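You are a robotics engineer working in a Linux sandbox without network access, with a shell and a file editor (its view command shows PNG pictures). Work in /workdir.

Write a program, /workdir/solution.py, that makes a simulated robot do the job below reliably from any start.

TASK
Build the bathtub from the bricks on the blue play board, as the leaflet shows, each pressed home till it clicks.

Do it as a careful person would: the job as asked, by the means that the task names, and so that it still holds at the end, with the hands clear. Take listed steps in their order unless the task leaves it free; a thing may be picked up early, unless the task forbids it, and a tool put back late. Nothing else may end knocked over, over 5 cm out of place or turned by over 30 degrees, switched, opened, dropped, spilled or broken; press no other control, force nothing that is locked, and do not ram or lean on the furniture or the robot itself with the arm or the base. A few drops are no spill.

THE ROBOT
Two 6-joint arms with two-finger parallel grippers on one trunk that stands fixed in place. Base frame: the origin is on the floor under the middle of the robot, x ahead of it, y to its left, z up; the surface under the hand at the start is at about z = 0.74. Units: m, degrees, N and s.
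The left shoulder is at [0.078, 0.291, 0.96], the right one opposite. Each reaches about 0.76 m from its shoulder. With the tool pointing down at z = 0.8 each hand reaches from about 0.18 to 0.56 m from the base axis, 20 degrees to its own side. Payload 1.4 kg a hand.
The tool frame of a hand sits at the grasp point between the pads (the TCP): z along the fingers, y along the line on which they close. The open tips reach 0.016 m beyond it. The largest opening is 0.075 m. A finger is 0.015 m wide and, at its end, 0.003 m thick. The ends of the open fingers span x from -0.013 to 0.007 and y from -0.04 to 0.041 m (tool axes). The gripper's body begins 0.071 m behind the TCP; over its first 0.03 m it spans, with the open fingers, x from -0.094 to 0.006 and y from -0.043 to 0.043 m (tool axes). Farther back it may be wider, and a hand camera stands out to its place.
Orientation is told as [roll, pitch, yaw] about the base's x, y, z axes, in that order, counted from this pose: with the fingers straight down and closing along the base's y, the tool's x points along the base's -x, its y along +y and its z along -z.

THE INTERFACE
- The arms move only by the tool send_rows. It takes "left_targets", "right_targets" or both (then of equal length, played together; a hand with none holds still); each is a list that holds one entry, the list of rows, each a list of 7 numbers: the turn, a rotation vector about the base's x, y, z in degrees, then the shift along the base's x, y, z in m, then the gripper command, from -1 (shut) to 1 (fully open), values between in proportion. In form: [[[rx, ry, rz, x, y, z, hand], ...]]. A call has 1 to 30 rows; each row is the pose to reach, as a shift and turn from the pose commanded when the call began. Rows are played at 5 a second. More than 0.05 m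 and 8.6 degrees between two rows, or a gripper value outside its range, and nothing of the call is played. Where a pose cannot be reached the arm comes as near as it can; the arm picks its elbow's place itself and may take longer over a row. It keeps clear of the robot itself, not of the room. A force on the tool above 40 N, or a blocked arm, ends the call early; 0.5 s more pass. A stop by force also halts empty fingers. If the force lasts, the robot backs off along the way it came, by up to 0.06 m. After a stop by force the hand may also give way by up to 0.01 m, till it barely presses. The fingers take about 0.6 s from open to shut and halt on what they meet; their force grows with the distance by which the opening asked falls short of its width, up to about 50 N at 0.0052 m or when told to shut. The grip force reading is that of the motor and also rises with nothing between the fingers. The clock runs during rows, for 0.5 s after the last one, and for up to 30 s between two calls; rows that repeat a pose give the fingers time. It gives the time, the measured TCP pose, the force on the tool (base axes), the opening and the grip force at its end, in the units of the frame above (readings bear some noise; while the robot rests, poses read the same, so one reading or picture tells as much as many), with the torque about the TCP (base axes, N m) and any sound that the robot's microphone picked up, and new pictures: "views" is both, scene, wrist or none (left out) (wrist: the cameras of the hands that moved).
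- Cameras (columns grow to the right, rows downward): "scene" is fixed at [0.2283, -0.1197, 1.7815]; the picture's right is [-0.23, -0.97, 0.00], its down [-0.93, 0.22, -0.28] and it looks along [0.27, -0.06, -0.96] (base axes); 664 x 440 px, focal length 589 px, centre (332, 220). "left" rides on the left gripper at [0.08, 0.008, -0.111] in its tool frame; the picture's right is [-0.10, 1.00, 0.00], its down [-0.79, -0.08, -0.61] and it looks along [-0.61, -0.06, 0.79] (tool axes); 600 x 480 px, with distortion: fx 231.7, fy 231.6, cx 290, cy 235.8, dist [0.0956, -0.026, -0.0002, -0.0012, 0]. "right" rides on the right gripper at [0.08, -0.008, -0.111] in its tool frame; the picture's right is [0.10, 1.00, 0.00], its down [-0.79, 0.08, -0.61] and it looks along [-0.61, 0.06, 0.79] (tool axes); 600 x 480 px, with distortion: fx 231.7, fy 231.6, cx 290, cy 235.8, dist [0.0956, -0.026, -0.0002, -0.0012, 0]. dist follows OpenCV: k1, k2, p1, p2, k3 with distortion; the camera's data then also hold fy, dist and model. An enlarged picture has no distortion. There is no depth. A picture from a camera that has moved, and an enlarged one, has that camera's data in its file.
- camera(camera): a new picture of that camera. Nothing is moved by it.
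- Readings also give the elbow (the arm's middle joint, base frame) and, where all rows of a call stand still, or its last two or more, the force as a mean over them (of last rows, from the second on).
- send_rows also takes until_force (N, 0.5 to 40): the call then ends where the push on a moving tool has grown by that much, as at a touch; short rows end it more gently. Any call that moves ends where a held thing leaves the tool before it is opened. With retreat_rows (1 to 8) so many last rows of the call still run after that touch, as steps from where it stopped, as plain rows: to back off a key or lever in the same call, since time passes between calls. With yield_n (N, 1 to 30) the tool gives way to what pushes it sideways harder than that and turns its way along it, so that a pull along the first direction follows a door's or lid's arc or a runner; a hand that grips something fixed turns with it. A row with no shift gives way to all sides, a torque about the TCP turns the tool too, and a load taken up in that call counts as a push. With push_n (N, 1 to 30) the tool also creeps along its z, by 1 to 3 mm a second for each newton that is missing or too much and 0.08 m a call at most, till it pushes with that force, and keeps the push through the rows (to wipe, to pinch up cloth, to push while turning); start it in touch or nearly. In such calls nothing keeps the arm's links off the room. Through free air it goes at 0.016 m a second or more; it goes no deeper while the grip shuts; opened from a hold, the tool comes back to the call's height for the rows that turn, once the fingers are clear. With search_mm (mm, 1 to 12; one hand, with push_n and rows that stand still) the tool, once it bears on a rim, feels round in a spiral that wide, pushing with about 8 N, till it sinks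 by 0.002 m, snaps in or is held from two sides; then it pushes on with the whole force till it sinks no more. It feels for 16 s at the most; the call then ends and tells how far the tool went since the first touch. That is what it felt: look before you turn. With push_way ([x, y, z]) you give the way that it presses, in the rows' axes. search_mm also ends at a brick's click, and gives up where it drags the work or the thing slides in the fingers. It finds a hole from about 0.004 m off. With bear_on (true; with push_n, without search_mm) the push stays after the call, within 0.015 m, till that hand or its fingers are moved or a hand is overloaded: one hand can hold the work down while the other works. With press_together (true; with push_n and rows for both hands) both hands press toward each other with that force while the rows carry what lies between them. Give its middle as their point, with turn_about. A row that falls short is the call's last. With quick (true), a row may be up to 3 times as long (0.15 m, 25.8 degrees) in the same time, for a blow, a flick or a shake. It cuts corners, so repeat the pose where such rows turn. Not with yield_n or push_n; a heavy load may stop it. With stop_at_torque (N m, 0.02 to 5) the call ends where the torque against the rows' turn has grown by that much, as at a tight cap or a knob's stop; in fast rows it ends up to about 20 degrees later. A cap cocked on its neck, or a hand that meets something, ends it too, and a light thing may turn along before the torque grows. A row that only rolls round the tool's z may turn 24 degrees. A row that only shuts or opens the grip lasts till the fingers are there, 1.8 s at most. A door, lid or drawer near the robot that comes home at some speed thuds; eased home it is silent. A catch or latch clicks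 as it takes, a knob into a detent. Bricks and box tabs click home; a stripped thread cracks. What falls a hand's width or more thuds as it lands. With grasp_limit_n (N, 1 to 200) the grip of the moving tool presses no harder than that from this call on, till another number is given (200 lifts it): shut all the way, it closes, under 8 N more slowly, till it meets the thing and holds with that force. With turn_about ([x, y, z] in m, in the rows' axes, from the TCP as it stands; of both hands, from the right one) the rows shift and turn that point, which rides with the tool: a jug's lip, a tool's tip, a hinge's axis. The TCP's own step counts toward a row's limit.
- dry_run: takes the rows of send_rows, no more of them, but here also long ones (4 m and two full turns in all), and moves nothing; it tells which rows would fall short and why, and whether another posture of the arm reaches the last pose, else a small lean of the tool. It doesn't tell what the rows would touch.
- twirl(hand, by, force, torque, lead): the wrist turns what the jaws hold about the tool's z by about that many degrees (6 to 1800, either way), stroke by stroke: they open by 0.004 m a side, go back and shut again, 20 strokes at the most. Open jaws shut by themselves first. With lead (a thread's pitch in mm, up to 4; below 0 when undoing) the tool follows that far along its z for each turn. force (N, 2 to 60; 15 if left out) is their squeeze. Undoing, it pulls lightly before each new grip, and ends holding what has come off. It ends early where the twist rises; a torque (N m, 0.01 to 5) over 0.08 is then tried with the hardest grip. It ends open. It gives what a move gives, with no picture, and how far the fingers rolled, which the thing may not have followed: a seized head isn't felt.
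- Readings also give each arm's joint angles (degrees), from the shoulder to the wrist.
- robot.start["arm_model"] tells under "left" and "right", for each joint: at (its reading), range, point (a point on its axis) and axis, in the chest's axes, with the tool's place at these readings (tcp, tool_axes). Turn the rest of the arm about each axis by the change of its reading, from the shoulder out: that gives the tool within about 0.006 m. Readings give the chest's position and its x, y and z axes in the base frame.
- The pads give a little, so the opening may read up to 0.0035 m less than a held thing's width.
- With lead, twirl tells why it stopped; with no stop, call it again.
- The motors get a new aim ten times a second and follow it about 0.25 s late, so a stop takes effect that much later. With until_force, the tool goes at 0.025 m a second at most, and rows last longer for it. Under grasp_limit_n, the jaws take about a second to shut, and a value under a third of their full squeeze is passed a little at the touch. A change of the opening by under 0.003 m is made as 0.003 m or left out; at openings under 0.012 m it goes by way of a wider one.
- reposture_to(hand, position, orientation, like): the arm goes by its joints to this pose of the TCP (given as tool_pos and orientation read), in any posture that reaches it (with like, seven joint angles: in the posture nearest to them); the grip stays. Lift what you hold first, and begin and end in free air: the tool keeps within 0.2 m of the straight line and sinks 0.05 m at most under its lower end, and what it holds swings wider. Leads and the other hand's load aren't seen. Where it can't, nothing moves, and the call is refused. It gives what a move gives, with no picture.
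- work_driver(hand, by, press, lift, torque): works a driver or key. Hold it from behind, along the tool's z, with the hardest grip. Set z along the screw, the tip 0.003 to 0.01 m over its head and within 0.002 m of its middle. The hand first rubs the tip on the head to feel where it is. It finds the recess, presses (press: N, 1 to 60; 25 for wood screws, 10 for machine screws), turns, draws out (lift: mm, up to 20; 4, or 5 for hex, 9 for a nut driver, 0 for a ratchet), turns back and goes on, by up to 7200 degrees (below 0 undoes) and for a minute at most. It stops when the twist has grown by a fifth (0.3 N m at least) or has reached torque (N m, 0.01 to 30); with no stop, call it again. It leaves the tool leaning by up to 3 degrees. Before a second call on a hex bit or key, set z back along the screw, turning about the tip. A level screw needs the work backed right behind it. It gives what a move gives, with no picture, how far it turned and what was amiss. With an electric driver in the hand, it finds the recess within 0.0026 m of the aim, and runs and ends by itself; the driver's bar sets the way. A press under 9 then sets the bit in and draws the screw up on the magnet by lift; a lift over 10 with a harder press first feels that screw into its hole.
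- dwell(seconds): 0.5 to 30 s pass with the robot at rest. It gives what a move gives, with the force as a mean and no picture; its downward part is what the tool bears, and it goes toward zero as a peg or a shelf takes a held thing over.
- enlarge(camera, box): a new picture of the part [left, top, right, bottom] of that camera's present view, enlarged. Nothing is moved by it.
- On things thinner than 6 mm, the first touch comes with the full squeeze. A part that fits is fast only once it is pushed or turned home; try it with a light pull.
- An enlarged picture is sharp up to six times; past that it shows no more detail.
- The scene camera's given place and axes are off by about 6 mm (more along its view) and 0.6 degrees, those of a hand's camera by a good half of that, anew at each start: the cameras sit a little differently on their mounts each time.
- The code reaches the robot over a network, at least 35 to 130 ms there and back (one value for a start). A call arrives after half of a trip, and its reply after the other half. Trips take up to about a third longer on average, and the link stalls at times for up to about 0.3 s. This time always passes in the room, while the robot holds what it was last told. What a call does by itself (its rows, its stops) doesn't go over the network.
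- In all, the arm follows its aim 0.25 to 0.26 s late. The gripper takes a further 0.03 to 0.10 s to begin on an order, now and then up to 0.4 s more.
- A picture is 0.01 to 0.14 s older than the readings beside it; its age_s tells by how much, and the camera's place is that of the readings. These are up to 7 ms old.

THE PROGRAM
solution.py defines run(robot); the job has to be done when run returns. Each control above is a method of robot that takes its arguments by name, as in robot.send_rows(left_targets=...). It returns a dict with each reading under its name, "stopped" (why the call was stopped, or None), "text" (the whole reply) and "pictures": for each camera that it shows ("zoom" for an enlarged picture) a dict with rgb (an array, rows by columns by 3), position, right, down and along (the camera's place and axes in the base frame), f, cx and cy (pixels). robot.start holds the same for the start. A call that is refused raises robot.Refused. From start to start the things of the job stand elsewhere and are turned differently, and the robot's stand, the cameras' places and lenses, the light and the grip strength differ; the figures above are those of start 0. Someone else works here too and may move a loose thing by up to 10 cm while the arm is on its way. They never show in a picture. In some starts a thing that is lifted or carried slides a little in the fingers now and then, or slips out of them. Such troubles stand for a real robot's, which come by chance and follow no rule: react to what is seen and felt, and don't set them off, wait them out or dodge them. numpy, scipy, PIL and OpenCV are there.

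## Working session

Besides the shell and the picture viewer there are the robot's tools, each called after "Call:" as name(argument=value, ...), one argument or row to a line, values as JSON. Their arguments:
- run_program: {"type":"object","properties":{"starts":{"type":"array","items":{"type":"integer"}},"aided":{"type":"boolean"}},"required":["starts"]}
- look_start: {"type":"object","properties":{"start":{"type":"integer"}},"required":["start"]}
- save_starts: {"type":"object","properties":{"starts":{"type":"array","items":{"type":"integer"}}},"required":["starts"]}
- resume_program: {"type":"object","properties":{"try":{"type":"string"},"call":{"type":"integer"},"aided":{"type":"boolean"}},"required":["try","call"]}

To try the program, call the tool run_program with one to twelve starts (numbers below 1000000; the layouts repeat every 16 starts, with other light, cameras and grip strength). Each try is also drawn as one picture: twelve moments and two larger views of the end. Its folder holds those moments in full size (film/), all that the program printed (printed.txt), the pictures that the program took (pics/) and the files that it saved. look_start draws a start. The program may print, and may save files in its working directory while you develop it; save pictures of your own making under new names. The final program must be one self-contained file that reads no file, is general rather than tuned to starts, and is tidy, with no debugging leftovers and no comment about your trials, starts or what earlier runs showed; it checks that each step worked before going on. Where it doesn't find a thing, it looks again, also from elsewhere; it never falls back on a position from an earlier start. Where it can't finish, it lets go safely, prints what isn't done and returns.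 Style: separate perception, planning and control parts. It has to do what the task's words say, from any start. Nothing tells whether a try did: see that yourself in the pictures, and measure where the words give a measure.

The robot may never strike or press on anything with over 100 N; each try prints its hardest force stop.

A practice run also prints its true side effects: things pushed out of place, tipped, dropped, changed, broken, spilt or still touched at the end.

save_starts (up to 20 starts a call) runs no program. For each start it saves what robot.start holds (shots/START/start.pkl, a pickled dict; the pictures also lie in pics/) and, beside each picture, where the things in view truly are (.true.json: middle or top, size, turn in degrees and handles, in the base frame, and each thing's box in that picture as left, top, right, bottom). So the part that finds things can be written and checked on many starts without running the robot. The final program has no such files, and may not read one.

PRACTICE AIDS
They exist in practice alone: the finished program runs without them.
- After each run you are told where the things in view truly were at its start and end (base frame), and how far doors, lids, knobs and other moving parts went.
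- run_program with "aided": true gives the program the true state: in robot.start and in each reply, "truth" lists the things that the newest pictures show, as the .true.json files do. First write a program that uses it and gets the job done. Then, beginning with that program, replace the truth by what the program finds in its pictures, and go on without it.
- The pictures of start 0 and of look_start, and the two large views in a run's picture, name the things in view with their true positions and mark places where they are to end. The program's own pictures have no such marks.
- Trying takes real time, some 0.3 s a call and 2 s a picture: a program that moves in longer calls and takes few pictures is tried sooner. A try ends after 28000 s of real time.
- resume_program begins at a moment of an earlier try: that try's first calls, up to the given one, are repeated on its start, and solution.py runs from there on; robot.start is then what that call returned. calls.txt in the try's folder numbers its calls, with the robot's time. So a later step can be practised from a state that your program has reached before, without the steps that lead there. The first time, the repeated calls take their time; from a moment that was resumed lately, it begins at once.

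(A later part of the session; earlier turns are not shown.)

```bash
cd /workdir/dev; cat g3_survey.py
```

```text
# =============================================================================
# Perception: finding bricks and the board from above
# =============================================================================

SCALE = 2.0
STUD_LEVEL = BOARD + 17
VIEW_LIMITS = np.array([310, 200])


@cache
def model_of(kind):
    return Model([(kind, pose())], 1.5 if kind.studs_x < 6 else 2.0, 16 if len(kind.studs) < 10 else 12)


@cache
def tub_model(count):
    """The base with the first so many bricks of the leaflet on it."""
    return Model([(BASE, pose())] + [(step.kind, step.place) for step in LEAFLET[:count]])


@dataclass(eq=False)
class Part:
    """A brick, or the base with all that is built on it, somewhere in the room."""

    kind: Kind
    place: np.ndarray
    model: Model
    evidence: float = 0.0
    level: bool = False
    fresh: bool = False
    view: object = None
    lost: bool = False

    @property
    def middle(self):
        return apply(self.place, [0, 0, self.kind.height / 2])

    @property
    def corners(self):
        return apply(self.place, self.model.corners)

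    @property
    def tilt(self):
        return angle_between(self.place[:3, 2], Z)

    @property
    def outline(self):
        return cv2.convexHull(apply(self.place, self.kind.corners)[:, :2].astype(np.float32))

    def overlaps(self, other):
        if self.kind == other.kind and norm(self.middle - other.middle) < (14 if self.view is other.view else 40):
            return True
        shared = cv2.intersectConvexConvex(self.outline, other.outline)[0]
        return shared > 0.3 * min(cv2.contourArea(self.outline), cv2.contourArea(other.outline))


def top_view(tiles, camera):
    """Join pictures from one camera pose into one that looks straight down from there."""
    f = SCALE * (camera[2, 3] - STUD_LEVEL)
    axes = turn(heading(camera[:3, 0]) * Z) @ np.diag([1.0, -1, -1])
    to_view = axes.T @ camera[:3, :3]
    rays = np.vstack([tile.ray(np.array([[0, 0], [0, 1], [1, 0], [1, 1]]) * tile.size) for tile in tiles]) @ to_view.T
    corners = np.clip(f * rays[:, :2] / np.maximum(rays[:, 2:], 0.05), -VIEW_LIMITS * SCALE, VIEW_LIMITS * SCALE)
    origin, size = corners.min(0), tuple(np.ptp(corners, axis=0).astype(int))
    lens = np.array([[f, 0, -origin[0]], [0, f, -origin[1]], [0, 0, 1]])
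    canvas, covered = np.zeros((*size[::-1], 3), np.float32), np.zeros(size[::-1], bool)
    for tile in tiles:
        warp = lens @ to_view @ np.linalg.inv([[tile.f, 0, tile.centre[0]], [0, tile.f, tile.centre[1]], [0, 0, 1]])
        colours = cv2.warpPerspective(tile.rgb, warp, size, flags=cv2.INTER_CUBIC, borderMode=cv2.BORDER_REPLICATE)
        valid = cv2.warpPerspective(1 - tile.blocked, warp, size, flags=cv2.INTER_NEAREST) > 0
        shared = valid & covered
        gain = canvas[shared].mean(0) / colours[shared].mean(0) if shared.sum() > 200 else 1.0
        canvas[valid & ~covered] = (colours * gain)[valid & ~covered]
        covered |= valid
    view = Picture(np.clip(canvas, 0, 255).astype(np.uint8), f, -origin, pose(axes, camera[:3, 3]))
    view.blocked = cv2.dilate((~covered).astype(np.uint8), np.ones((7, 7), np.uint8))
    return view


def on_level(view, pixels, height):
    """The points of the room that show at these pixels, if they lie at this height."""
    rays = view.ray(pixels) @ view.camera[:3, :3].T
    return view.camera[:3, 3] + rays * (height - view.camera[2, 3]) / rays[..., 2:]


def hue(colour):
    colour = np.asarray(colour, float) + 4
    return colour / colour.sum(-1, keepdims=True)


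def find_studs(view):
    """Pixels and colours of the studs in a top view: a dark hole inside a round rim."""
    log = np.log(view.smooth)
    gx, gy = cv2.Sobel(log, cv2.CV_32F, 1, 0, scale=1 / 8), cv2.Sobel(log, cv2.CV_32F, 0, 1, scale=1 / 8)
    mean = np.ones((1, 3), np.float32) / 3
    xx, yy, xy, gx, gy = [cv2.transform(v, mean) for v in (gx * gx, gy * gy, gx * gy, gx, gy)]
    weight = ((view.blocked == 0) / (xx + yy + 0.02 ** 2)).astype(np.float32)
    y, x = np.mgrid[-13:14, -13:14] / SCALE
    angle, score = np.arctan2(y, x), 0
    for field, radius, pattern in ((0.7 * gx * weight ** 0.5, HOLE_RADIUS, np.cos(angle)),
                                   (0.7 * gy * weight ** 0.5, HOLE_RADIUS, np.sin(angle)),
                                   (0.3 * (xx - yy) * weight, STUD_RADIUS, np.cos(2 * angle)),
                                   (0.6 * xy * weight, STUD_RADIUS, np.sin(2 * angle))):
        ring = np.exp(-0.5 * ((np.hypot(x, y) - radius) / 0.35) ** 2)
        score = score + cv2.filter2D(field, -1, (ring * pattern / ring.sum()).astype(np.float32))
    rows, columns = np.nonzero((score >= cv2.dilate(score, np.ones((29, 29), np.uint8))) & (score > 0.57))
    return np.c_[columns, rows].astype(float), cv2.blur(view.rgb, (13, 13))[rows, columns]


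def stud_grids(pixels, colours):
    """Studs of one colour on a common grid, each group as their numbers and their cells."""
    points, hues = pixels / SCALE, hue(colours)
    alike = np.linalg.norm(hues[:, None] - hues, axis=2) < 0.1
    misfit = np.abs(np.linalg.norm(points[:, None] - points, axis=2) - PITCH) + 99 * ~alike
    grids = []
    for seed, partner in sorted(zip(*np.nonzero(np.triu(misfit < 2.5))), key=misfit.__getitem__):
        if any(seed in cells and partner in cells for cells in grids):
            continue
        along = points[partner] - points[seed]
        axes = np.array([along, PITCH * unit(along[::-1] * [1, -1])])
        cells, queue = {seed: np.zeros(2, int)}, [seed]
        for stud in queue:
            for move in ((1, 0), (-1, 0), (0, 1), (0, -1), (2, 0), (-2, 0)):
                miss = np.linalg.norm(points - points[stud] - move @ axes, axis=1) + 99 * ~alike[stud]
                if miss.min() < 2.5 and miss.argmin() not in cells:
                    cells[miss.argmin()] = cells[stud] + move
                    queue.append(miss.argmin())
        grids.append(cells)
    grids += [{i: np.zeros(2, int)} for i in range(len(points)) if not any(i in cells for cells in grids)]
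    return [(list(cells), np.array(list(cells.values()))) for cells in grids]


def grid_places(view, kind, pixels, cells):
    """Level poses of a brick that explain a grid of studs and leave no stud in plain view unfound."""
    top = kind.height + STUD_HEIGHT
    points = on_level(view, pixels, BOARD + top)[:, :2] @ [1, 1j]
    studs = kind.studs + top * Z
    for quarter in range(2 if kind.symmetry == 180 else 1):
        grid = PITCH * (cells @ [1, 1j]) * 1j ** quarter
        grid -= grid.real.min() + 1j * grid.imag.min()
        yaw = np.angle(np.vdot(grid - grid.mean(), points - points.mean()))
        for corner in studs[:, :2] @ [1, 1j]:
            own = grid + corner
            if own.real.max() < kind.half[0] and own.imag.max() < kind.half[1]:
                origin = points.mean() - own.mean() * np.exp(1j * yaw)
                place = pose(turn(np.degrees(yaw) * Z), (origin.real, origin.imag, BOARD))
                shown = view.usable(view.project(apply(inverse(view.camera) @ place, studs)), 10)
                if len(cells) >= max(0.72 * shown.sum(), 0.5 * len(studs)):
                    yield place


def green_patches(view):
    """For each green area: its points in the room, and the direction of its straight sides."""
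    colours = cv2.blur(view.rgb, (5, 5)).astype(np.float32) + 4
    green = (colours[..., 1] > 1.3 * np.maximum(colours[..., 0], colours[..., 2])) & (view.blocked == 0)
    green = cv2.morphologyEx(green.astype(np.uint8), cv2.MORPH_OPEN, np.ones((5, 5), np.uint8))
    count, labels = cv2.connectedComponents(cv2.dilate(green, np.ones((41, 41), np.uint8)))
    for label in range(1, count):
        rows, columns = np.nonzero(green * (labels == label))
        if len(rows) > 3000:
            pixels = np.c_[columns, rows]
            hull = cv2.convexHull(pixels)[:, 0]
            rim = np.vstack([np.linspace(a, b, int(norm(b - a) / 4) + 1) for a, b in zip(hull, np.roll(hull, 1, 0))])
            rim = rim[(cv2.dilate(view.blocked, np.ones((11, 11), np.uint8)) == 0)[tuple(rim.astype(int).T[::-1])]]
            points, rim = on_level(view, pixels[::5], BOARD + PLATE), on_level(view, rim, BOARD + PLATE)

            def straightness(yaw):
                own = (rim @ turn(yaw * Z))[:, :2]
                return np.exp(-np.minimum(own - own.min(0), own.max(0) - own) / 1.5).sum()

            if len(rim) > 20:
                yield points, max(np.arange(0, 90, 0.5), key=straightness)


def base_places(points, yaw):
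    """Level poses in which the base covers these points and is flush with them on two sides."""
    for axes in (turn(yaw * Z), turn((yaw + 90) * Z)):
        low, high = np.percentile(points @ axes, (0.2, 99.8), axis=0)
        spare = (BASE.half - (high - low) / 2)[:2]
        if spare.min() > -9:
            for offset in product(*[(-room, room) if room > 2.5 else (0,) for room in spare]):
                yield pose(axes, axes @ np.r_[(low + high)[:2] / 2 + offset, BOARD])


def fit_part(view, kind, model, place, level=False):
    """Fit a part near a pose in the room; its evidence is the share of its edges that the picture shows."""
    back = inverse(view.camera)
    shifts, turns = ((20, 20, 0.3), (0.2, 0.2, 20)) if level else ((20, 20, 6), (6, 6, 20))
    fit = refine(view, model, back @ place, (8, 6, 4, 4, 3, 2, 2), prior=belief(back @ place, back[:3, :3], shifts, turns))
    evidence = fit.support.sum() / len(model.seen_from(inverse(fit.place)[:3, 3]))
    return Part(kind, view.camera @ fit.place, model, evidence, level, True, view), fit


def find_tub(view, built):
    """The base with so many bricks on it, found by its colour, with its fit."""
    model, back, found = tub_model(built), inverse(view.camera), []
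    for points, yaw in green_patches(view):
        for place, half_turn in product(base_places(points, yaw), (0,) if is_symmetric(built) else (0, 180)):
            place = back @ facing_right(place @ spin(Z, half_turn), built)
            fit = track(view, model, place, 6, belief(place, back[:3, :3], (10, 10, 4), (2, 2, 4)))
            if fit.score > 0.45:
                found.append(fit_part(view, BASE, model, view.camera @ fit.place))
    found = [(part, fit) for part, fit in found if fit.score > 0.6 and part.evidence > 0.35]
    return sorted(found, key=lambda entry: -entry[1].score)[:1]


def find_upright(view, built):
    """The tub and all bricks of a top view that show their studs, each with its fit."""
    pixels, colours = find_studs(view)
    found = dict(find_tub(view, built))
    for members, cells in stud_grids(pixels, colours):
        colour = np.median(hue(colours[members]), axis=0)
        for kind in KINDS:
            if kind != BASE and norm(colour - hue(COLOURS[kind.colour])) < 0.14:
                for place in grid_places(view, kind, pixels[members], cells):
                    part, fit = fit_part(view, kind, model_of(kind), place)
                    if fit.score < 0.78:
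                        top = shift(*apply(place, kind.height * Z))
                        leaning = fit_part(view, kind, part.model, top @ spin(Y, -16) @ inverse(top) @ place)
                        part, fit = max((part, fit), leaning, key=lambda entry: entry[1].score)
                    if fit.score > 0.6 and part.evidence > 0.5:
                        found[part] = fit
    return {part: found[part] for part in without_doubles(found)}


def find_again(view, part):
    """A known part, if the view shows it at or near its place."""
    back = inverse(view.camera)
    place = back @ part.place
    fit = track(view, part.model, place, 14, belief(place, back[:3, :3], (10, 10, 3), (1, 1, 4)))
    evidence = fit.support.sum() / len(part.model.seen_from(inverse(fit.place)[:3, 3]))
    again = Part(part.kind, view.camera @ fit.place, part.model, evidence - 0.1, part.level, True, view)
    if part.level:
        sight = again.middle - view.camera[:3, 3]
        again.place = shift(*sight * (part.middle[2] - again.middle[2]) / sight[2]) @ again.place
    return [again] if evidence > 0.55 and (part.kind == BASE or has_colour(view, again)) else []


def cover(view, parts):
    """A mask of the pixels that these parts take up."""
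    mask = np.zeros_like(view.blocked)
    for part in parts:
        for kind, place in part.model.members:
            corners = kind.corners + np.sign(kind.corners - Z) * [1.5, 1.5, 0] + (kind.corners * Z > 0) * STUD_HEIGHT
            pixels = view.project(apply(inverse(view.camera) @ part.place @ place, corners))
            cv2.fillConvexPoly(mask, cv2.convexHull(np.clip(pixels, -1e4, 1e4).round().astype(np.int32)), 1)
    return mask


def has_colour(view, part):
    colours = view.smooth[(cover(view, [part]) > view.blocked)] - 14
    errors = np.linalg.norm(hue(colours) - hue(COLOURS[part.kind.colour]), axis=1)
    return len(colours) > 0 and np.percentile(errors, 30) < 0.11


def find_toppled(view, kind, known, board):
    """Bricks of a kind that lie on a side or on their studs, away from the known parts."""
    masked = view.masked(view.blocked | cover(view, known))
    back, model, guesses = inverse(view.camera), model_of(kind), []
    attitudes = [spin(X, 180)] + [spin(X, 90), spin(Y, 90)][:(kind.height == BRICK) + (kind.studs_x == 2 * kind.studs_y)]
    middle = on_level(view, view.size / 2, TABLE)
    for attitude in attitudes:
        for yaw in np.arange(0, 360, min(15, 180 / kind.half[0])):
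            place = set_on(spin(Z, yaw) @ attitude, kind, (*middle[:2], (TABLE + BOARD) / 2))
            rows = model.seen_from(apply(inverse(place), middle + 5000 * Z))
            upper = apply(place, rows[:, :3])[:, 2] > apply(place, model.centre)[2] - 3
            rows = rows[upper & (np.abs(rows[:, 3:6] @ place[2, :3]) < 0.5)]
            table = slide(masked, rows[::1 + len(rows) // 120], back @ place, view.size.max() / 2, 4)
            guesses += [(value, view.camera @ moved_in_view(view, model, back @ place, pixels))
                        for value, pixels in peaks(table, 2, 4)]
    found = []
    for _, place in sorted(guesses, key=lambda guess: -guess[0])[:12]:
        for level in (False, True):
            part = Part(kind, place, model)
            part, _ = fit_part(masked, kind, model, settled(part, board, view.camera[:3, 3]), level)
            place = part.place
        if part.evidence > 0.55 and has_colour(masked, part):
            found.append(part)
    return without_doubles(found)


def set_on(place, kind, spot):
    """The pose with this orientation that has the brick's middle over a spot and its lowest point on it."""
    points = np.vstack([kind.corners, kind.studs + (kind.height + STUD_HEIGHT) * Z]) @ place[:3, :3].T
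    return pose(place[:3, :3], np.asarray(spot) - np.r_[points[:8, :2].mean(0), points[:, 2].min()])


def up_axis(place):
    """The axis of a brick's own frame that points most nearly upward."""
    index = np.abs(place[2, :3]).argmax()
    return np.eye(3)[index] * np.sign(place[2, index])


def settled(part, board, eye):
    """A part's pose, set level on the ground along the line of sight."""
    place = part.place
    if part.kind.round and abs(place[2, 2]) < 0.7:
        place = place @ spin(Z, heading(place[2, :2]) - 90)
    place = pose(turn_onto(place[:3, :3] @ up_axis(place), Z) @ place[:3, :3])
    ground = float(board.ground(part.middle))
    height = Part(part.kind, set_on(place, part.kind, ground * Z), part.model).middle[2]
    middle = eye + (part.middle - eye) * (height - eye[2]) / (part.middle[2] - eye[2])
    return set_on(place, part.kind, (*middle[:2], ground))


def grounded(view, part, board):
    """The part level on its ground, unless the view plainly shows it leaning."""
    place = settled(part, board, view.camera[:3, 3])
    level, _ = fit_part(view, part.kind, part.model, place, level=True)
    if level.evidence > part.evidence - 0.03 or part.tilt < 2.5:
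        level.place = settled(level, board, view.camera[:3, 3])
        return level
    rise = TABLE - apply(part.place, part.kind.corners)[:, 2].min()
    if rise > -6:
        sight = part.middle - view.camera[:3, 3]
        part.place = shift(*sight * rise / sight[2]) @ part.place
    return part


def without_doubles(parts):
    kept = []
    for part in sorted(parts, key=lambda p: (p.lost, p.kind != BASE, -p.evidence - 0.3 * p.fresh)):
        if not any(part.overlaps(other) for other in kept):
            kept.append(part)
    return kept


def levelling(sightings, pivot, spreads):
    """The rise and the tilt about the pivot that set parts level on their ground.

    A sighting is a pose, its information matrix in the room's axes, and the height of its ground."""
    terms = []
    for place, information, ground in sightings:
        spread = 4 * np.linalg.inv(information + 1e-3 * np.eye(6))[2:5, 2:5] + np.diag([0.3, 0.1, 0.1]) ** 2
        x, y = np.radians(place[:2, 3] - pivot[:2])
        terms.append((np.array([[1, y, -x], [0, 1, 0], [0, 0, 1]]), np.linalg.inv(spread),
                      np.r_[ground - place[2, 3], turn_of(turn_onto(place[:3, 2], Z))[:2]]))
    change = np.zeros(3)
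    for width in (30, 15, 8, 4, 3, 3):
        matrix, pull = np.diag(np.asarray(spreads, float) ** -2), np.zeros(3)
        for jacobian, weight, miss in terms:
            rest = miss - jacobian @ change
            weight = weight / (1 + rest @ weight @ rest / width ** 2)
            matrix, pull = matrix + jacobian.T @ weight @ jacobian, pull + jacobian.T @ weight @ miss
        change = np.linalg.solve(matrix, pull)
    return shift(*pivot + change[0] * Z) @ pose(turn([*change[1:], 0])) @ shift(*-pivot)


def in_room_axes(information, camera):
    axes = np.kron(np.eye(2), camera[:3, :3])
    return axes @ information @ axes.T


@dataclass
class Board:
    """The play board: its front and back edges as lines x(y), and its ends."""

    front: np.ndarray
    back: np.ndarray
    ends: tuple

    def ground(self, points):
        x, y = np.asarray(points)[..., 0], np.asarray(points)[..., 1]
        inside = (x > np.polyval(self.front, y)) & (x < np.polyval(self.back, y))
        return np.where(inside & (y > self.ends[0]) & (y < self.ends[1]), BOARD, TABLE)


def board_rim(view, parts):
    """Points of the room where the blue board meets the table, each with its outward direction."""
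    free = (view.blocked | cv2.dilate(cover(view, parts), np.ones((9, 9), np.uint8))) == 0
    smooth = cv2.blur(view.smooth, (5, 5))
    blueness = np.log(smooth[..., 2] / smooth[..., 0])
    neutral = blueness[free & (np.abs(blueness) < 0.25)]
    blue = free & (blueness > (np.median(neutral) if len(neutral) else 0) + 0.24)
    blue = cv2.morphologyEx(blue.astype(np.uint8), cv2.MORPH_OPEN, np.ones((21, 21), np.uint8))
    table = cv2.morphologyEx((free & (blue == 0)).astype(np.uint8), cv2.MORPH_OPEN, np.ones((15, 15), np.uint8))
    rows, columns = np.nonzero(blue & cv2.dilate(table, np.ones((3, 3), np.uint8)))
    soft = cv2.blur(table.astype(np.float32) - blue, (15, 15))
    outward = unit(np.c_[cv2.Sobel(soft, -1, 1, 0)[rows, columns], cv2.Sobel(soft, -1, 0, 1)[rows, columns]])
    return np.c_[on_level(view, np.c_[columns, rows], BOARD)[:, :2], outward @ view.camera[:2, :2].T]


def find_board(rims):
    rim = np.vstack(rims)
    lines = []
    for side in (-1, 1):
        points = rim[side * rim[:, 2] > 0.95]
        if len(points) < 200:
            return None
        line = np.array([0, np.median(points[:, 0])])
        for width in (25, 10):
            near = points[np.abs(points[:, 0] - np.polyval(line, points[:, 1])) < width]
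            line = np.polyfit(near[:, 1], near[:, 0], 1)
        lines.append((line, near[:, 1]))
    return Board(lines[0][0], lines[1][0], tuple(np.percentile(np.r_[lines[0][1], lines[1][1]], (0.5, 99.5))))


def track(picture, model, place, reach, prior, screens=(), turns=(0,)):
    """Find a model within reach (mm) of a pose in the camera's frame, also turned about the room's upright."""
    centre, upright = apply(place, model.centre), picture.camera[2, :3]
    pixels = reach * picture.f / centre[2]
    step = 2 if pixels < 40 else 4
    guesses = []
    for angle in turns:
        guess = shift(*centre) @ spin(upright, angle) @ shift(*-centre) @ place
        rows = visible_edges(picture, model, guess, screens)
        rows = rows[::1 + len(rows) // 700]
        table = slide(picture, rows, guess, pixels, step, np.where(rows[:, 6] == OUTLINE, 2.0, 1.0))
        guesses += [(value, moved_in_view(picture, model, guess, offset))
                    for value, offset in peaks(table, 3, step)]
    guesses.sort(key=lambda guess: -guess[0])
    best = None
    for _, guess in guesses[:5]:
        fit = refine(picture, model, guess, (10, 7, 5, 4, 3, 2, 2), screens, (guess, prior[1]))
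        if best is None or fit.score > best.score:
            best = fit
        if best.score > 0.8 or reach < 7 and best.score > 0.6:
            break
    return best_of_neighbours(picture, model, best, prior, screens)


def best_of_neighbours(picture, model, fit, prior, screens):
    """Studs repeat, so a fit may be whole studs off: move it by a stud while that fits better."""
    kind = model.members[0][0]
    moves = [sign * PITCH * axis for axis, studs in ((X, kind.studs_x), (Y, kind.studs_y)) if studs > 1
             for sign in (-1, 1)]
    while fit.score > 0.35 and fit.weakest < 0.8 * fit.score:
        places = [fit.place @ shift(*move) for move in moves]
        others = [refine(picture, model, place, (4, 2), screens, (place, prior[1])) for place in places]
        better = max(others, key=lambda other: other.score, default=fit)
        if better.score < fit.score + 0.015:
            break
        fit = refine(picture, model, better.place, (3, 2), screens, (better.place, prior[1]))
    return fit


def find_near(picture, part, reach, others, least_edges=12):
    """The part as it is seen near its known place, or None; others are the (model, pose) pairs that may hide it."""
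    back = inverse(picture.camera)
    tilt = 1.5 if part.level else 4
    prior = belief(back @ part.place, back[:3, :3], (15, 15, 4), (tilt, tilt, 6))
    turns = (0, -4, 4) if reach > 10 and part.kind.studs_x > 2 else (0,)
    screens = [(model, back @ place) for model, place in others]
    fit = track(picture, part.model, back @ part.place, reach, prior, screens, turns)
    show(picture, fit, 'sight')
    log(' fit', part.kind, '%.2f/%.2f' % (fit.score, fit.weakest), len(fit.rows))
    sure = fit.score > 0.5 and (part.kind == BASE or fit.weakest > 0.3) and len(fit.rows) >= least_edges
    return replace(part, place=picture.camera @ fit.place) if sure else None


def find_in_fingers(picture, tool, opening, model, hold, reach, others):
    """The tool's pose in the frame of the brick that it holds, or None; tool is its pose in the camera's frame."""
    screens = [(other, inverse(picture.camera) @ place) for other, place in others]
    screens.append((Fingers(picture, tool, opening), tool))
    picture, place = picture.masked(0 * picture.blocked), tool @ inverse(hold)
    fit = track(picture, model, place, reach, belief(place, tool[:3, :3], (5, 2, 5), (2, 5, 2)), screens)
    show(picture, fit, 'held')
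    log(' held %.2f/%.2f' % (fit.score, fit.weakest), 'slid', difference(inverse(tool) @ fit.place, inverse(hold)), 'w %.1f' % opening)
    return inverse(fit.place) @ tool if fit.score > 0.45 else None


@cache
def walls(step):
    """The bricks right beside a step's place, as (direction in the base's frame, height over the place)."""
    model, built = model_of(step.kind), tub_model(LEAFLET.index(step))
    rim = apply(step.place, model.edges[model.edges[:, 2] == 0, :3])
    found = []
    for direction in (X, -X, Y, -Y):
        heights = [height for height in (PLATE, 2 * PLATE, BRICK)
                   if built.distance(rim + 2 * direction + (height - 1) * Z).min() == 0]
        found += [(direction, max(heights))] if heights else []
    return found


@cache
def footing(step):
    """The studs that a step's brick goes onto, in the frame of its place."""
    studs = np.vstack([apply(inverse(step.place) @ place, kind.studs + kind.height * Z)
                       for kind, place in tub_model(LEAFLET.index(step)).members])
    return studs[(np.abs(studs) < [*step.kind.half[:2], 1]).all(1)]


class Reading:
    """Where a brick is seen from its place. Its distance from the camera is less sure than its direction."""

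    def __init__(self, step, tub, place, eye):
        seat = tub @ step.place
        self.place, self.error = place, difference(place, seat)
        self.error[5] *= step.kind.symmetry > 1
        sight = apply(place, step.kind.height * Z) - eye
        self.slope = sight[:2] / -sight[2]
        self.walls = [(tub[:2, :3] @ direction, height) for direction, height in walls(step)]
        studs = footing(step) @ seat[:3, :3].T
        self.middle = seat[:3, 3] + studs.mean(0)
        self.lean = float(-np.cross(np.radians(self.error[3:]), studs)[:, 2].min())
        self.twist = float(np.radians(abs(self.error[5])) * np.linalg.norm(studs, axis=1).max())
        self.height = self.error[2]
        self.centred_height = self.height + self.error[:2] @ self.slope / (self.slope @ self.slope)
        self.across = norm(self.aside(self.centred_height))

    def aside(self, height):
        """How far the brick is to the side of its place, if it truly is this high over it."""
        return self.error[:2] + (self.height - height) * self.slope

    @property
    def level(self):
        """The height of what bears the brick: its studs or a brick beside it. None if it hangs in the air."""
        levels, lowest = [STUD_HEIGHT], self.height - self.lean - 0.4
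        for direction, height in self.walls:
            levels += [level for level, overlap in ((height, 0.2), (height + STUD_HEIGHT, 3.0))
                       if self.aside(level + self.lean) @ direction + self.twist > overlap]
        level = min(levels, key=lambda candidate: abs(candidate - lowest))
        return level if lowest < level + 1.5 else None

    @property
    def miss(self):
        """The error (x, y, z, yaw) that a hop has to mend."""
        height = self.height - 0.4 if self.level is None else self.level + self.lean
        return np.r_[self.aside(height), 0, self.error[5] * (self.twist > 0.12)]

    def on_studs(self, leeway=0.0):
        """Whether the brick sits so squarely on its studs that they may have entered it."""
        highest = min([7.5] + [height - 0.8 for _, height in self.walls]) if self.centred_height > 2.4 - leeway else 3
        misfits = (self.across - 0.6, self.twist - 0.5, self.centred_height - self.lean - 4.5, self.height - highest)
        return max(misfits) < leeway

    @property
    def astray(self):
        return self.lean > 0.9 or norm(self.error[3:5]) > 3 or norm(self.error[:2]) > 4.5

    def is_like(self, other):
        return norm(self.aside(STUD_HEIGHT) - other.aside(STUD_HEIGHT)) < 0.15

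    def is_home(self, tolerance):
        return max(self.centred_height + self.lean, self.across, self.height / 2) < tolerance
```

```bash
cd /workdir/dev; cat g2_kin.py g4_plan.py
```

```text
# =============================================================================
# Planning: reach, clearance, grasps and routes
# =============================================================================

POINTING_DOWN = np.diag([-1.0, 1.0, -1.0])


class Kinematics:
    """Joint angles to tool pose and back, for an arm whose joints 2 to 4 are parallel."""

    def __init__(self, model, chest):
        used = [i for i, (low, high) in enumerate(model["range"]) if high > low]
        self.rest, self.limits = np.array(model["at"])[used], np.array(model["range"])[used]
        self.points = 1000 * np.array(model["point"])[used] + chest
        self.axes = unit(np.array(model["axis"])[used])
        self.tool = pose(Rotation.from_matrix(np.array(model["tool_axes"]).T).as_matrix(),
                         1000 * np.array(model["tcp"]) + chest)
        self.foot = self.points[0, :2]
        self.wrist = self.points[4] + self.axes[4] * ((self.points[5] - self.points[4]) @ self.axes[4])
        self.outward = np.cross(self.axes[1], Z)
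        self.wrist_in_tool = apply(inverse(self.tool), self.wrist)
        self.reach = np.linalg.norm(np.diff([*self.points[1:4], self.wrist], axis=0), axis=1).sum()

    def forward(self, angles):
        result = np.eye(4)
        for point, axis, angle in zip(self.points, self.axes, angles - self.rest):
            rotation = turn(axis * angle)
            result = result @ pose(rotation, point - rotation @ point)
        return result @ self.tool

    def bearing(self, tool):
        return heading(tool[:2, 3] - self.foot)

    def torques(self, angles, point, force):
        """The joints' torques (N m) with which the tool exerts a force at a point."""
        result, link = [], np.eye(4)
        for origin, axis, angle in zip(self.points, self.axes, angles - self.rest):
            result.append(link[:3, :3] @ axis @ np.cross(point - apply(link, origin), force) / 1000)
            rotation = turn(axis * angle)
            link = link @ pose(rotation, origin - rotation @ origin)
        return np.array(result)

    def _flat(self, v):
        return complex(v @ self.outward, -v[2])

    @staticmethod
    def _swing(axis, a, b):
        return np.degrees(np.arctan2(axis @ np.cross(a, b), a @ b - (a @ axis) * (b @ axis)))

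    def solve(self, tool):
        """Joint angles with the elbow up, and the arm's reserve of length (below 0: out of reach)."""
        motion = tool @ inverse(self.tool)
        wrist = apply(motion, self.wrist) - self.points[0]
        pan = wrap(heading(wrist) - heading(self.wrist - self.points[0]))
        back = turn(-pan * Z)
        rotation, wrist = back @ motion[:3, :3], back @ wrist + self.points[0]
        bend, lean, roll = self.axes[1], self.axes[4], self.axes[5]
        aim = rotation @ roll
        side = np.sign(bend @ np.cross(lean, roll))
        fifth = side * np.degrees(np.arcsin(np.clip(aim @ bend, -1, 1)) - np.arcsin(roll @ bend))
        pitch = self._swing(bend, turn(lean * fifth) @ roll, aim)
        sixth = self._swing(roll, lean, (turn(bend * pitch) @ turn(lean * fifth)).T @ rotation @ lean)
        upper, lower = self._flat(self.points[2] - self.points[1]), self._flat(self.points[3] - self.points[2])
        span = self._flat(wrist - turn(bend * pitch) @ (self.wrist - self.points[3]) - self.points[1])
        cosine = (abs(span) ** 2 - abs(upper) ** 2 - abs(lower) ** 2) / (2 * abs(upper) * abs(lower))
        third = np.arccos(np.clip(cosine, -1, 1)) - np.angle(lower / upper)
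        second, third = np.degrees([np.angle(span / (upper + lower * np.exp(1j * third))), third])
        angles = self.rest + [pan * self.axes[0, 2], second, third, pitch - second - third, fifth, sixth]
        angles[3:] = wrap(angles[3:])
        return angles, abs(upper) + abs(lower) - abs(span)

    def within_reach(self, tool):
        """A quick test that rules out poses whose wrist is plainly too far away."""
        wrist = apply(tool, self.wrist_in_tool) - self.points[0]
        shoulder = self.points[1] - self.points[0]
        return np.hypot(norm(wrist[:2]) - norm(shoulder[:2]), wrist[2] - shoulder[2]) < self.reach - 15

    def margin(self, tool):
        """How far the pose is from the arm's limits, in degrees or, for its length, millimetres."""
        angles, reserve = self.solve(tool)
        return min(reserve, (angles - self.limits[:, 0]).min(), (self.limits[:, 1] - angles).min())


def read_pose(reply, side):
    rotation = Rotation.from_euler("xyz", reply[side + "_orientation"], degrees=True).as_matrix()
    return pose(rotation @ POINTING_DOWN, 1000 * np.array(reply[side + "_tool_pos"]))



def straight(start, goal, pace):
    """Poses on the straight way to the goal, at most pace millimetres apart."""
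    step = difference(goal, start)
    count = int(max(norm(step[:3]), 5 * norm(step[3:])) / pace) + 1
    return [blend(start, goal, (i + 1) / count) for i in range(count)]


def swing(arm, start, goal):
    """Joint angles from start to goal, easing in and out."""
    step = difference(arm.pose_at(goal), arm.pose_at(start))
    count = int(max(norm(step[:3]) / 32, norm(step[3:]) / 5.5, np.abs(goal - start).max() / 7)) + 2
    shares = np.arange(1, count + 1) / count
    return [start + (goal - start) * (0.6 * share + 0.2 * (1 - np.cos(np.pi * share))) for share in shares]


LOOKOUTS = {"left": (-14, -36), "right": (20, -4, -28)}


def lookout(arm, bearing, distance):
    """A pose high over the table from which the hand's camera looks nearly straight down."""
    side = 90 if arm.side == "right" else -90
    return shift(*arm.kinematics.foot) @ spin(Z, bearing) @ pose(
        turn(side * Z) @ turn(22 * Y) @ POINTING_DOWN, (distance, 0, TABLE + 215))


def lookout_over(arms, point):
    """The arm and the pose that give the best view of a point."""
    right, left = arms
    arm = right if norm(point[:2] - right.kinematics.foot) < 600 else left
    way = point[:2] - arm.kinematics.foot
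    return arm, lookout(arm, heading(way) + (13 if arm is right else -13), np.clip(norm(way) - 60, 300, 385))


def lookouts(arms, offset, distance):
    """Arms and poses whose views cover the board."""
    return [(arm, lookout(arm, bearing + offset, distance)) for arm in arms[::-1] for bearing in LOOKOUTS[arm.side]]


def resting(arm):
    """A pose out of the other arm's way."""
    return shift(*arm.kinematics.foot) @ spin(Z, -25 if arm.side == "right" else 20) @ pose(
        POINTING_DOWN, (270, 0, TABLE + 190))


def pad_points(heights, spacing):
    """Points (x, z) spread over a finger's inner face, and the finger's thickness there."""
    points = []
    for z in heights:
        back = finger_back(z)
        thickness = np.interp(z, *np.array([FINGER_ROOT, FINGER_KINK, FINGER_TIP_OUTER]).T[:0:-1])
        points += [(x, thickness, z) for x in np.linspace(back, 6.2, int((6.2 - back) / spacing) + 2)]
    return np.array(points)


PAD = pad_points(np.arange(TIP, -8, -0.75), 0.75) * [1, 0, 1]
FINGER = np.vstack([pad_points((16, 13, 10, 6, 2), 4), pad_points((-4, -11, -18, -26, -38, -50, -62), 9)])
HOUSING = np.array([*product(np.linspace(-92, 4, 7), np.linspace(-48, 48, 7), [-73]),
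                    *product((66, 80, 94), (-20, 0, 20), (-97, -125)),
                    *product((-45, 0, 40), (-40, 0, 40), [-125])])


def gripper_points(opening):
    """Points on the gripper's skin in the tool's frame, and the extra room that each one needs."""
    fingers = np.vstack([on_finger(FINGER * [1, face, 1], opening, side) for face in (0, 1) for side in (-1, 1)])
    points = np.vstack([fingers, HOUSING])
    return points, np.clip(-points[:, 2] / 12, 0, 7)


@dataclass
class Scene:
    """What is known of the table: the board, the loose bricks, and the base with what is built on it."""

    board: Board = None
    loose: list = field(default_factory=list)
    tub: Part = None
    built: int = 0

    @property
    def parts(self):
        return self.loose + [self.tub] * (self.tub is not None)

    def without(self, part):
        return replace(self, loose=[p for p in self.loose if p is not part], tub=None if self.tub is part else self.tub)

    def known(self, kind):
        return [part for part in self.parts if part.kind == kind and not part.lost]

    @property
    def needed(self):
        return [BASE] + [step.kind for step in LEAFLET[self.built:]]

    @property
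    def missing(self):
        """The kinds of which fewer are known than the rest of the leaflet needs."""
        return [kind for kind in KINDS if len(self.known(kind)) < self.needed.count(kind)]

    def add_brick(self):
        self.built += 1
        self.tub.model = tub_model(self.built)

    def relocate(self, part, place):
        """Give a part its newly seen place. A small shift holds for all that were surveyed in the same view."""
        moved = replace(part, place=place).middle - part.middle
        for other in self.without(part).loose:
            if other.view is part.view is not None and part is not self.tub and norm(moved) < 14:
                other.place = shift(*moved[:2]) @ other.place
        part.place, part.lost = place, False

    def take_in(self, views):
        """Take in top views with their upright parts, and search them for toppled bricks that are still missing."""
        for view, parts in views:
            self.merge(view, [grounded(view, part, self.board) for part in parts])
        for view, _ in views:
            for kind in self.missing:
                if kind != BASE:
                    others = [part for part in self.parts if not part.lost]
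                    self.merge(view, find_toppled(view, kind, others, self.board))

    def merge(self, view, seen):
        """Replace what was known of the area that a view covers by what is seen there."""
        back = inverse(view.camera)
        kept = []
        for part in self.parts:
            if part.fresh or not view.usable(view.project(apply(back @ part.place, part.kind.corners)), 12).all():
                kept.append(part)
            elif not any(part.kind == other.kind and part.overlaps(other) for other in seen):
                kept += find_again(view, part)
        needed, self.loose, self.tub = self.needed, [], None
        for part in without_doubles(kept + seen):
            if part.kind in needed:
                needed.remove(part.kind)
                if part.kind == BASE:
                    self.tub = part
                else:
                    self.loose.append(part)

    def gap(self, points, room=0.0):
        """The least distance of the points from any part, less the room that they need."""
        least, room = 40.0, np.broadcast_to(room, len(points))
        for part in self.parts:
            local = apply(inverse(part.place), points)
            near = ((local > part.model.low - least) & (local < part.model.high + least)).all(1)
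            if near.any():
                least = min(least, (part.model.distance(local[near]) - room[near]).min())
        return least

    def admits(self, tool, opening, gap, caution=1.0):
        """Whether the gripper is clear of the parts, of the ground and of what stands behind the board."""
        points, room = gripper_points(opening)
        points = apply(tool, points)
        behind = points[:, 0] - np.polyval(self.board.back, points[:, 1]) - 0.2 * (points[:, 2] - TABLE)
        above = points[:, 2] - caution * room - self.board.ground(points - [3, 0, 0])
        return behind.max() < 28 and above.min() > -1.5 and self.gap(points, room) >= gap


@dataclass(frozen=True, eq=False)
class Grasp:
    """The tool's pose in a brick's frame before and after the fingers shut, and how wide they are."""

    hold: np.ndarray
    shut: np.ndarray
    width: float
    opening: float
    by_studs: bool
    lands: bool
    cost: float


def grips(kind, up, closing):
    """Ways to pinch a brick along one of its axes: (width, offset, tip height, by the studs, cost)."""
    size, height = 2 * abs(kind.half @ closing), 2 * abs(kind.half @ up)
    if size < 66 and not (closing[2] and kind.round):
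        heights = (0.0,) if height < 10 else (9.0, 13.0, 4.0) if up[2] > 0 else (2.5,)
        yield from ((size, 0.0, tip, False, i + 4 * (size > 60)) for i, tip in enumerate(heights))
    count = round(size / PITCH)
    if not closing[2] and up[2] >= 0 and (count > 4 or count > 2 and kind.height == PLATE):
        for start, span in product(range(1, count), (4, 2, 1)):
            if start + span < count and (span > 1 or count == 3):
                offset = (start + span / 2 - count / 2) * PITCH
                yield ((span - 1) * PITCH + 2 * STUD_RADIUS, offset, kind.height if up[2] else 2.0, True,
                       10 + 2 * (span < 4) + 0.3 * abs(offset))


@cache
def grasps(kind, up, leaning):
    """Grasps of a brick whose own axis up points upward, the best first; leaning allows a slanted tool."""
    up, result = np.array(up), []
    middle, height = kind.height / 2 * Z, 2 * abs(kind.half @ up)
    ground = middle @ up - height / 2 - STUD_HEIGHT * (up[2] < 0)
    spread = range(0, 360, 15) if kind.round and up[2] and leaning else range(0, 360, 90)
    for closing in (turn(up * angle) @ np.roll(np.abs(up), 1) for angle in spread):
        along, square = np.cross(up, closing), closing.round() if not kind.round or not up[2] else X
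        if up[2] <= 0 and square[2]:
            continue
        length = abs(kind.half @ np.cross(up, square))
        for width, offset, tip, by_studs, price in grips(kind, up, square):
            rolls = (0, -8, 8, -15, 15, -22, 22) if leaning and up[2] > 0 and height > 10 and not by_studs else (0,)
            for pitch, roll in product(range(-40, 36, 5) if leaning else (0,), rolls):
                axes = np.c_[along, closing, -up] @ turn(pitch * Y) @ turn(roll * X)
                pad = PAD @ axes.T
                depth = pad @ up - (pad @ up).min()
                touching = pad[depth < (STUD_HEIGHT if by_studs and up[2] else min(height - tip, 12))]
                slant = np.radians(abs(roll))
                opening = width + 3.7 if by_studs else min(WIDEST, width + 12 + height * np.sin(slant))
                rise = ground + tip - (pad @ up).min() + opening / 2 * np.sin(slant)
                if by_studs and not up[2]:
                    shifts = [(kind.height - middle[2] - touching[:, 2].min()) * along[2] + (touching @ along).mean()]
                elif by_studs:
                    rows = np.unique((kind.studs @ along).round())
                    shifts = list(rows) if abs(pitch) > 5 or len(rows) == 1 else list(rows[1:] - PITCH / 2)
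                else:
                    shifts = [s for s in (0, -4.2, 4.2, -14, 14, -24, 24, -36, 36) if abs(s) < length - 2]
                for slip in shifts:
                    position = (middle - up * (middle @ up) + offset * closing + rise * up
                                + (slip - (touching @ along).mean()) * along)
                    cost = price + 0.5 * abs(pitch) + 1.2 * abs(roll) + 0.4 * abs(slip)
                    upright = pose(axes @ turn(-roll * X), position)
                    hold = pose(axes, position + (upright[:3, 2] - axes[:, 2]) @ closing * closing * (TIP - 6))
                    result.append(Grasp(hold, upright, width, opening, by_studs,
                                        tip == 0 or by_studs and up[2] > 0, cost))
    return sorted(result, key=lambda grasp: grasp.cost)


@cache
def tub_grasps():
    """Grasps of a base with bricks on it: across its first foot."""
    foot = LEAFLET[0].place
    return [replace(grasp, hold=foot @ grasp.hold, shut=foot @ grasp.shut)
            for grasp in grasps(FOOT, tuple(Z), True) if grasp.width > 60]


def backed_off(tool, distance):
    return tool @ shift(0, 0, -distance)


def workable(arm, scene, tool, opening, gap, reserve=4, caution=1.0):
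    """Whether the arm can come to this pose along the tool's axis and lift something from it."""
    return (all(arm.margin(p) > reserve for p in (tool, shift(0, 0, 14) @ tool, backed_off(tool, 40)))
            and all(scene.admits(backed_off(tool, distance), opening, gap, caution) for distance in (0, 12, 26, 40)))


def obstacles(scene, part):
    """What the gripper has to keep clear of when it takes a part."""
    return scene if len(part.model.members) > 1 else scene.without(part)


def neighbours(scene, part, grasp):
    """The parts that the gripper comes close to when it takes a part."""
    points = apply(part.place @ grasp.hold, gripper_points(grasp.opening)[0])
    return [other for other in scene.without(part).parts if not other.lost and Scene(loose=[other]).gap(points) < 20]


def widest_opening(arm, scene, part, grasp):
    """How far to open the fingers around a part; None if the grasp does not suit the part's place."""
    tool, options = part.place @ grasp.hold, [(grasp.opening, 0.5)]
    if not grasp.by_studs and grasp.opening < grasp.width + 13:
        options = [(min(grasp.width + extra, WIDEST), 5) for extra in (24, 17)] + options
    return first(opening for opening, gap in options if workable(arm, obstacles(scene, part), tool, opening, gap, 0.5))


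def turned(kind):
    """The turns about its upright that leave a brick as it was."""
    return [spin(Z, angle) for angle in range(0, 360, max(kind.symmetry, 15))]


def release_opening(grasp):
    return grasp.opening if grasp.by_studs else grasp.width + 3.5


@cache
def building_grasps(step):
    """Grasps, in the frame of the step's place, that leave the fingers room among the bricks set before."""
    options = []
    for grasp in grasps(step.kind, tuple(Z), False):
        tool, gap = step.place @ grasp.hold, finger_room(step, grasp.hold, grasp)
        if gap > 1.0:
            options.append((grasp.cost + angle_between(tool[:3, 0], -Y) / 12 + 3 * max(0, 2.5 - gap), grasp))
    options.sort(key=lambda option: option[0])
    return [grasp for cost, grasp in options if cost < options[0][0] + 6]


def finger_room(step, hold, grasp):
    """How near the fingers come to the bricks set before, when they hold a brick like this."""
    built = Scene(tub=Part(BASE, pose(), tub_model(LEAFLET.index(step))))
    return min(built.gap(apply(step.place @ hold, gripper_points(opening)[0]))
               for opening in (grasp.width - 1, release_opening(grasp)))


def attitudes(part, grasp, righting):
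    """Orientations in which to set a held part down: as it lay, or a quarter turn nearer to upright."""
    up = up_axis(part.place)
    if up[2] > 0 or not righting:
        return [turn_onto(up, Z) if up[2] >= 0 else turn(180 * X)]
    closing, tool = grasp.shut[:3, 1], grasp.shut[:3, 2]
    new_up = -unit(tool - up * (tool @ up))
    if abs(tool @ up) > 0.85 or new_up[2] < 0.9 and up[2] == 0:
        return []
    axes = np.array([closing, np.cross(new_up, closing), new_up])
    return [axes @ turn(unit(np.cross(up, new_up)) * lean) for lean in (10, 15, 20)]


def plan_set_down(arm, scene, part, grasp, spots, righting=True):
    """A pose over one of the spots in which the arm can set the held part down, well clear of the others."""
    others, is_base = scene.without(part), part.kind == BASE
    body = np.vstack([part.model.edges[::6, :3], part.model.corners])
    yaws = range(0, 360, 20) if not is_base else (-90, 90)[:1 + is_symmetric(scene.built)]
    spots = [spot for spot in spots if norm(spot[:2] - arm.kinematics.foot) < 600]
    for spot, attitude in product(spots, attitudes(part, grasp, righting)):
        places = [set_on(pose(turn(yaw * Z) @ attitude), part.kind, spot) for yaw in yaws]
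        places = [place for place in places if arm.kinematics.within_reach(place @ grasp.shut)]
        for place in sorted(places, key=lambda p: abs(arm.angles_for(p @ grasp.shut)[5]))[:4]:
            points = apply(place, body)
            flat = all((scene.board.ground(points + sway * X) == spot[2]).all() for sway in (-12, 12))
            if (flat or is_base) and others.gap(points) > (8 if is_base else 24) \
                    and workable(arm, others, place @ grasp.shut, grasp.opening, 8, caution=2.8):
                return place
    return None


def spots_along(board, distances, near):
    """Spots in rows at these distances behind the board's front edge, the nearest first."""
    spots = [np.array([np.polyval(board.front, y) + distance, y, BOARD if distance > 0 else TABLE])
             for y in np.arange(*board.ends, 25) for distance in distances]
    return sorted(spots, key=lambda spot: norm(spot - near))


def parking_spots(builder, board, near):
    """Spots that the building arm reaches with its tool upright, those on the table before the board first."""
    spots = spots_along(board, (-60, -110), near) + spots_along(board, (-145, 40), near)
    return [spot for spot in spots if 250 < norm(spot[:2] - builder.kinematics.foot) < 430]


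def reach_over(builder, site, built):
    """The building arm's least margin at the bricks that are still to be set on a tub at this pose."""
    return min(builder.margin(shift(0, 0, 15) @ site @ step.place @ building_grasps(step)[0].hold)
               for step in LEAFLET[built:])


def in_the_way(scene, site, gap=16):
    there = Scene(tub=Part(BASE, site, model_of(BASE)))
    return [part for part in scene.loose if there.gap(apply(part.place, part.model.edges[::4, :3])) < gap]


@dataclass
class Move:
    """An arm takes a part, seen as lying at start, and sets it down at goal or, with no goal, builds it in."""

    arm: object
    part: Part
    grasp: Grasp
    start: np.ndarray
    goal: np.ndarray = None


class Planner:
    """Chooses the next move. The first arm builds; the other one fetches what lies out of its reach."""

    def __init__(self, arms, scene):
        self.arms, self.builder, self.scene = arms, arms[0], scene
        self.failures, self.has_moved_base = Counter(), False

    def next_move(self):
        scene, step = self.scene, LEAFLET[self.scene.built]
        if not self.is_well_placed(scene.tub):
            return first(map(self.siting, self.sites()[:4]))
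        bricks = sorted(scene.known(step.kind), key=lambda part: norm(part.middle - scene.tub.middle))
        return first(chain((self.parking(part, scene.tub.place) for part in self.shadowed()),
                           (self.direct(part, step) for part in bricks),
                           (self.parking(part, scene.tub.place) for part in bricks),
                           (self.freeing(part, scene.tub.place) for part in bricks)))

    def is_well_placed(self, tub):
        """Whether the base lies flat on the board, and the building arm reaches all of it with its tool upright."""
        board, built = self.scene.board, self.scene.built
        reach = reach_over(self.builder, tub.place, built)
        handy = reach > 9 and tub.middle[0] < np.polyval(board.front, tub.middle[1]) + 62
        flat = tub.level and (board.ground(apply(tub.place, BASE.corners * [1, 0.7, 1])) == BOARD).all()
        return flat and (handy or reach > 1 and (built > 0 or self.has_moved_base))

    def sites(self):
        """Poses for the base at the board's front edge, the emptiest and handiest first."""
        scene, options = self.scene, []
        for y in np.arange(scene.board.ends[0] + 90, scene.board.ends[1] - 90, 15):
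            site = pose(turn(-90 * Z), (np.polyval(scene.board.front, y) + 50, y, BOARD))
            reach = reach_over(self.builder, site, 0)
            if reach > 6:
                cost = len(in_the_way(scene, site)) - min(reach, 18) / 4 + abs(y - scene.tub.middle[1]) / 300
                options.append((cost, site))
        return [site for _, site in sorted(options, key=lambda option: option[0])]

    def siting(self, site):
        """The next move toward having the base at this site."""
        tub, blocking = self.scene.tub, in_the_way(self.scene, site)
        if blocking:
            return first(plan(part, site) for plan in (self.parking, self.freeing) for part in blocking)
        nearer = [spot for spot in spots_along(self.scene.board, (50, -70), site[:3, 3])
                  if norm(spot - site[:3, 3]) < norm(tub.middle - site[:3, 3]) - 40]
        return (self.ferry(tub, [site[:3, 3]]) or self.ferry(tub, nearer)
                or self.freeing(tub, site))

    def shadowed(self):
        """Loose bricks that could not be picked up any more once the tub has grown beside them."""
        scene = self.scene
        for part in in_the_way(scene, scene.tub.place, 30):
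            last = max(index for index, step in enumerate(LEAFLET) if step.kind == part.kind)
            later = replace(scene, loose=[part], tub=replace(scene.tub, model=tub_model(last)))
            if not part.lost and first(self.picks(later, part, True)) is None:
                yield part

    def direct(self, part, step):
        """The move by which the building arm takes a brick and sets it."""
        arm, others = self.builder, self.scene.without(part)
        for gap, grasp in product((5, 2.5, 1.2), building_grasps(step) if part.tilt < 30 else ()):
            if self.failures[arm, grasp] < 2 and arm.margin(self.scene.tub.place @ step.place @ grasp.hold) > 0.5:
                places = [part.place @ symmetry for symmetry in turned(part.kind)]
                for place in sorted(places, key=lambda p: abs(arm.angles_for(p @ grasp.hold)[5])):
                    if workable(arm, others, place @ grasp.hold, grasp.opening, gap, 7):
                        return Move(arm, part, grasp, place)
        return None

    def parking(self, part, site):
        """A move to a parking spot away from the site; a toppled brick may need to be righted or moved first."""
        scene = replace(self.scene, loose=self.scene.loose + [Part(BASE, site, tub_model(len(LEAFLET)))])
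        spots = parking_spots(self.builder, scene.board, (part.middle + site[:3, 3]) / 2)
        spots = [spot for spot in spots if norm(spot - part.middle) > 30]
        move = self.ferry(part, spots, scene)
        if move is None and up_axis(part.place)[2] <= 0:
            move = (self.ferry(part, spots_along(scene.board, (-60, -110), part.middle)[:16], scene)
                    or self.ferry(part, spots, scene, righting=False))
        return move

    def freeing(self, part, site):
        """A move that takes a neighbour away from a part that the fingers cannot get at."""
        points = apply(part.place, part.model.edges[::4, :3])
        gaps = {other: Scene(loose=[other]).gap(points) for other in self.scene.without(part).loose if not other.lost}
        return first(self.parking(other, site) for other in sorted(gaps, key=gaps.get) if gaps[other] < 40)

    def ferry(self, part, spots, later=None, righting=True):
        """A move that brings a part to one of the spots; later is the scene that its new place has to suit."""
        for arm, grasp in self.picks(self.scene, part, righting):
            goal = plan_set_down(arm, later or self.scene, part, grasp, spots, righting)
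            if goal is not None:
                return Move(arm, part, grasp, part.place, goal)
        return None

    def picks(self, scene, part, righting):
        """Ways to pick a part up at all, the best first, as (arm, grasp)."""
        distances = {arm: norm(arm.kinematics.foot - part.middle[:2]) for arm in self.arms}
        arms = [arm for arm in sorted(distances, key=distances.get) if distances[arm] < 720]
        up = up_axis(part.place)
        options = tub_grasps() if len(part.model.members) > 1 else grasps(part.kind, tuple(up), True)
        options = [grasp for grasp in options if up[2] > 0 or attitudes(part, grasp, righting)]
        others, offered = obstacles(scene, part), Counter()
        for (gap, reserve), grasp, arm in product(((5, 18), (5, 5), (2, 5)), options, arms):
            tool = part.place @ grasp.hold
            if offered[arm] < 25 and not offered[arm, grasp] and self.failures[arm, grasp] < 2 \
                    and arm.kinematics.within_reach(tool) and workable(arm, others, tool, grasp.opening, gap, reserve):
                offered.update([arm, (arm, grasp)])
                yield arm, grasp


def raised(arm, tool, height):
    """The pose lifted to at least this height, and drawn in toward the arm as far as its reach asks."""
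    tool = shift(0, 0, max(0.0, height - tool[2, 3])) @ tool
    inward = shift(*8 * unit(arm.kinematics.foot - tool[:2, 3]))
    for _ in range(25):
        if arm.margin(tool) > 2:
            break
        tool = inward @ tool
    return tool


def route(arm, scene, goal, opening, load=()):
    """Joint angles that lead to the goal over all parts; load holds points of a held part, in the tool's frame."""
    points = np.vstack([gripper_points(opening)[0], *load])
    for height in (0, *range(int(BOARD) + 60, int(BOARD) + 220, 25)):
        start, end = raised(arm, arm.pose, height), raised(arm, goal, height)
        across = swing(arm, arm.angles_for(start), arm.angles_for(end))
        swept = [apply(arm.pose_at(angles), points) for angles in across[1:-1]]
        if all(p[:, 2].min() > BOARD + 10 and scene.gap(p) > 18 for p in swept):
            break
    up, down = [[arm.angles_for(p) for p in straight(a, b, 20)] * (norm(difference(a, b)) > 1)
                for a, b in ((arm.pose, start), (end, goal))]
    return up + across + down
```

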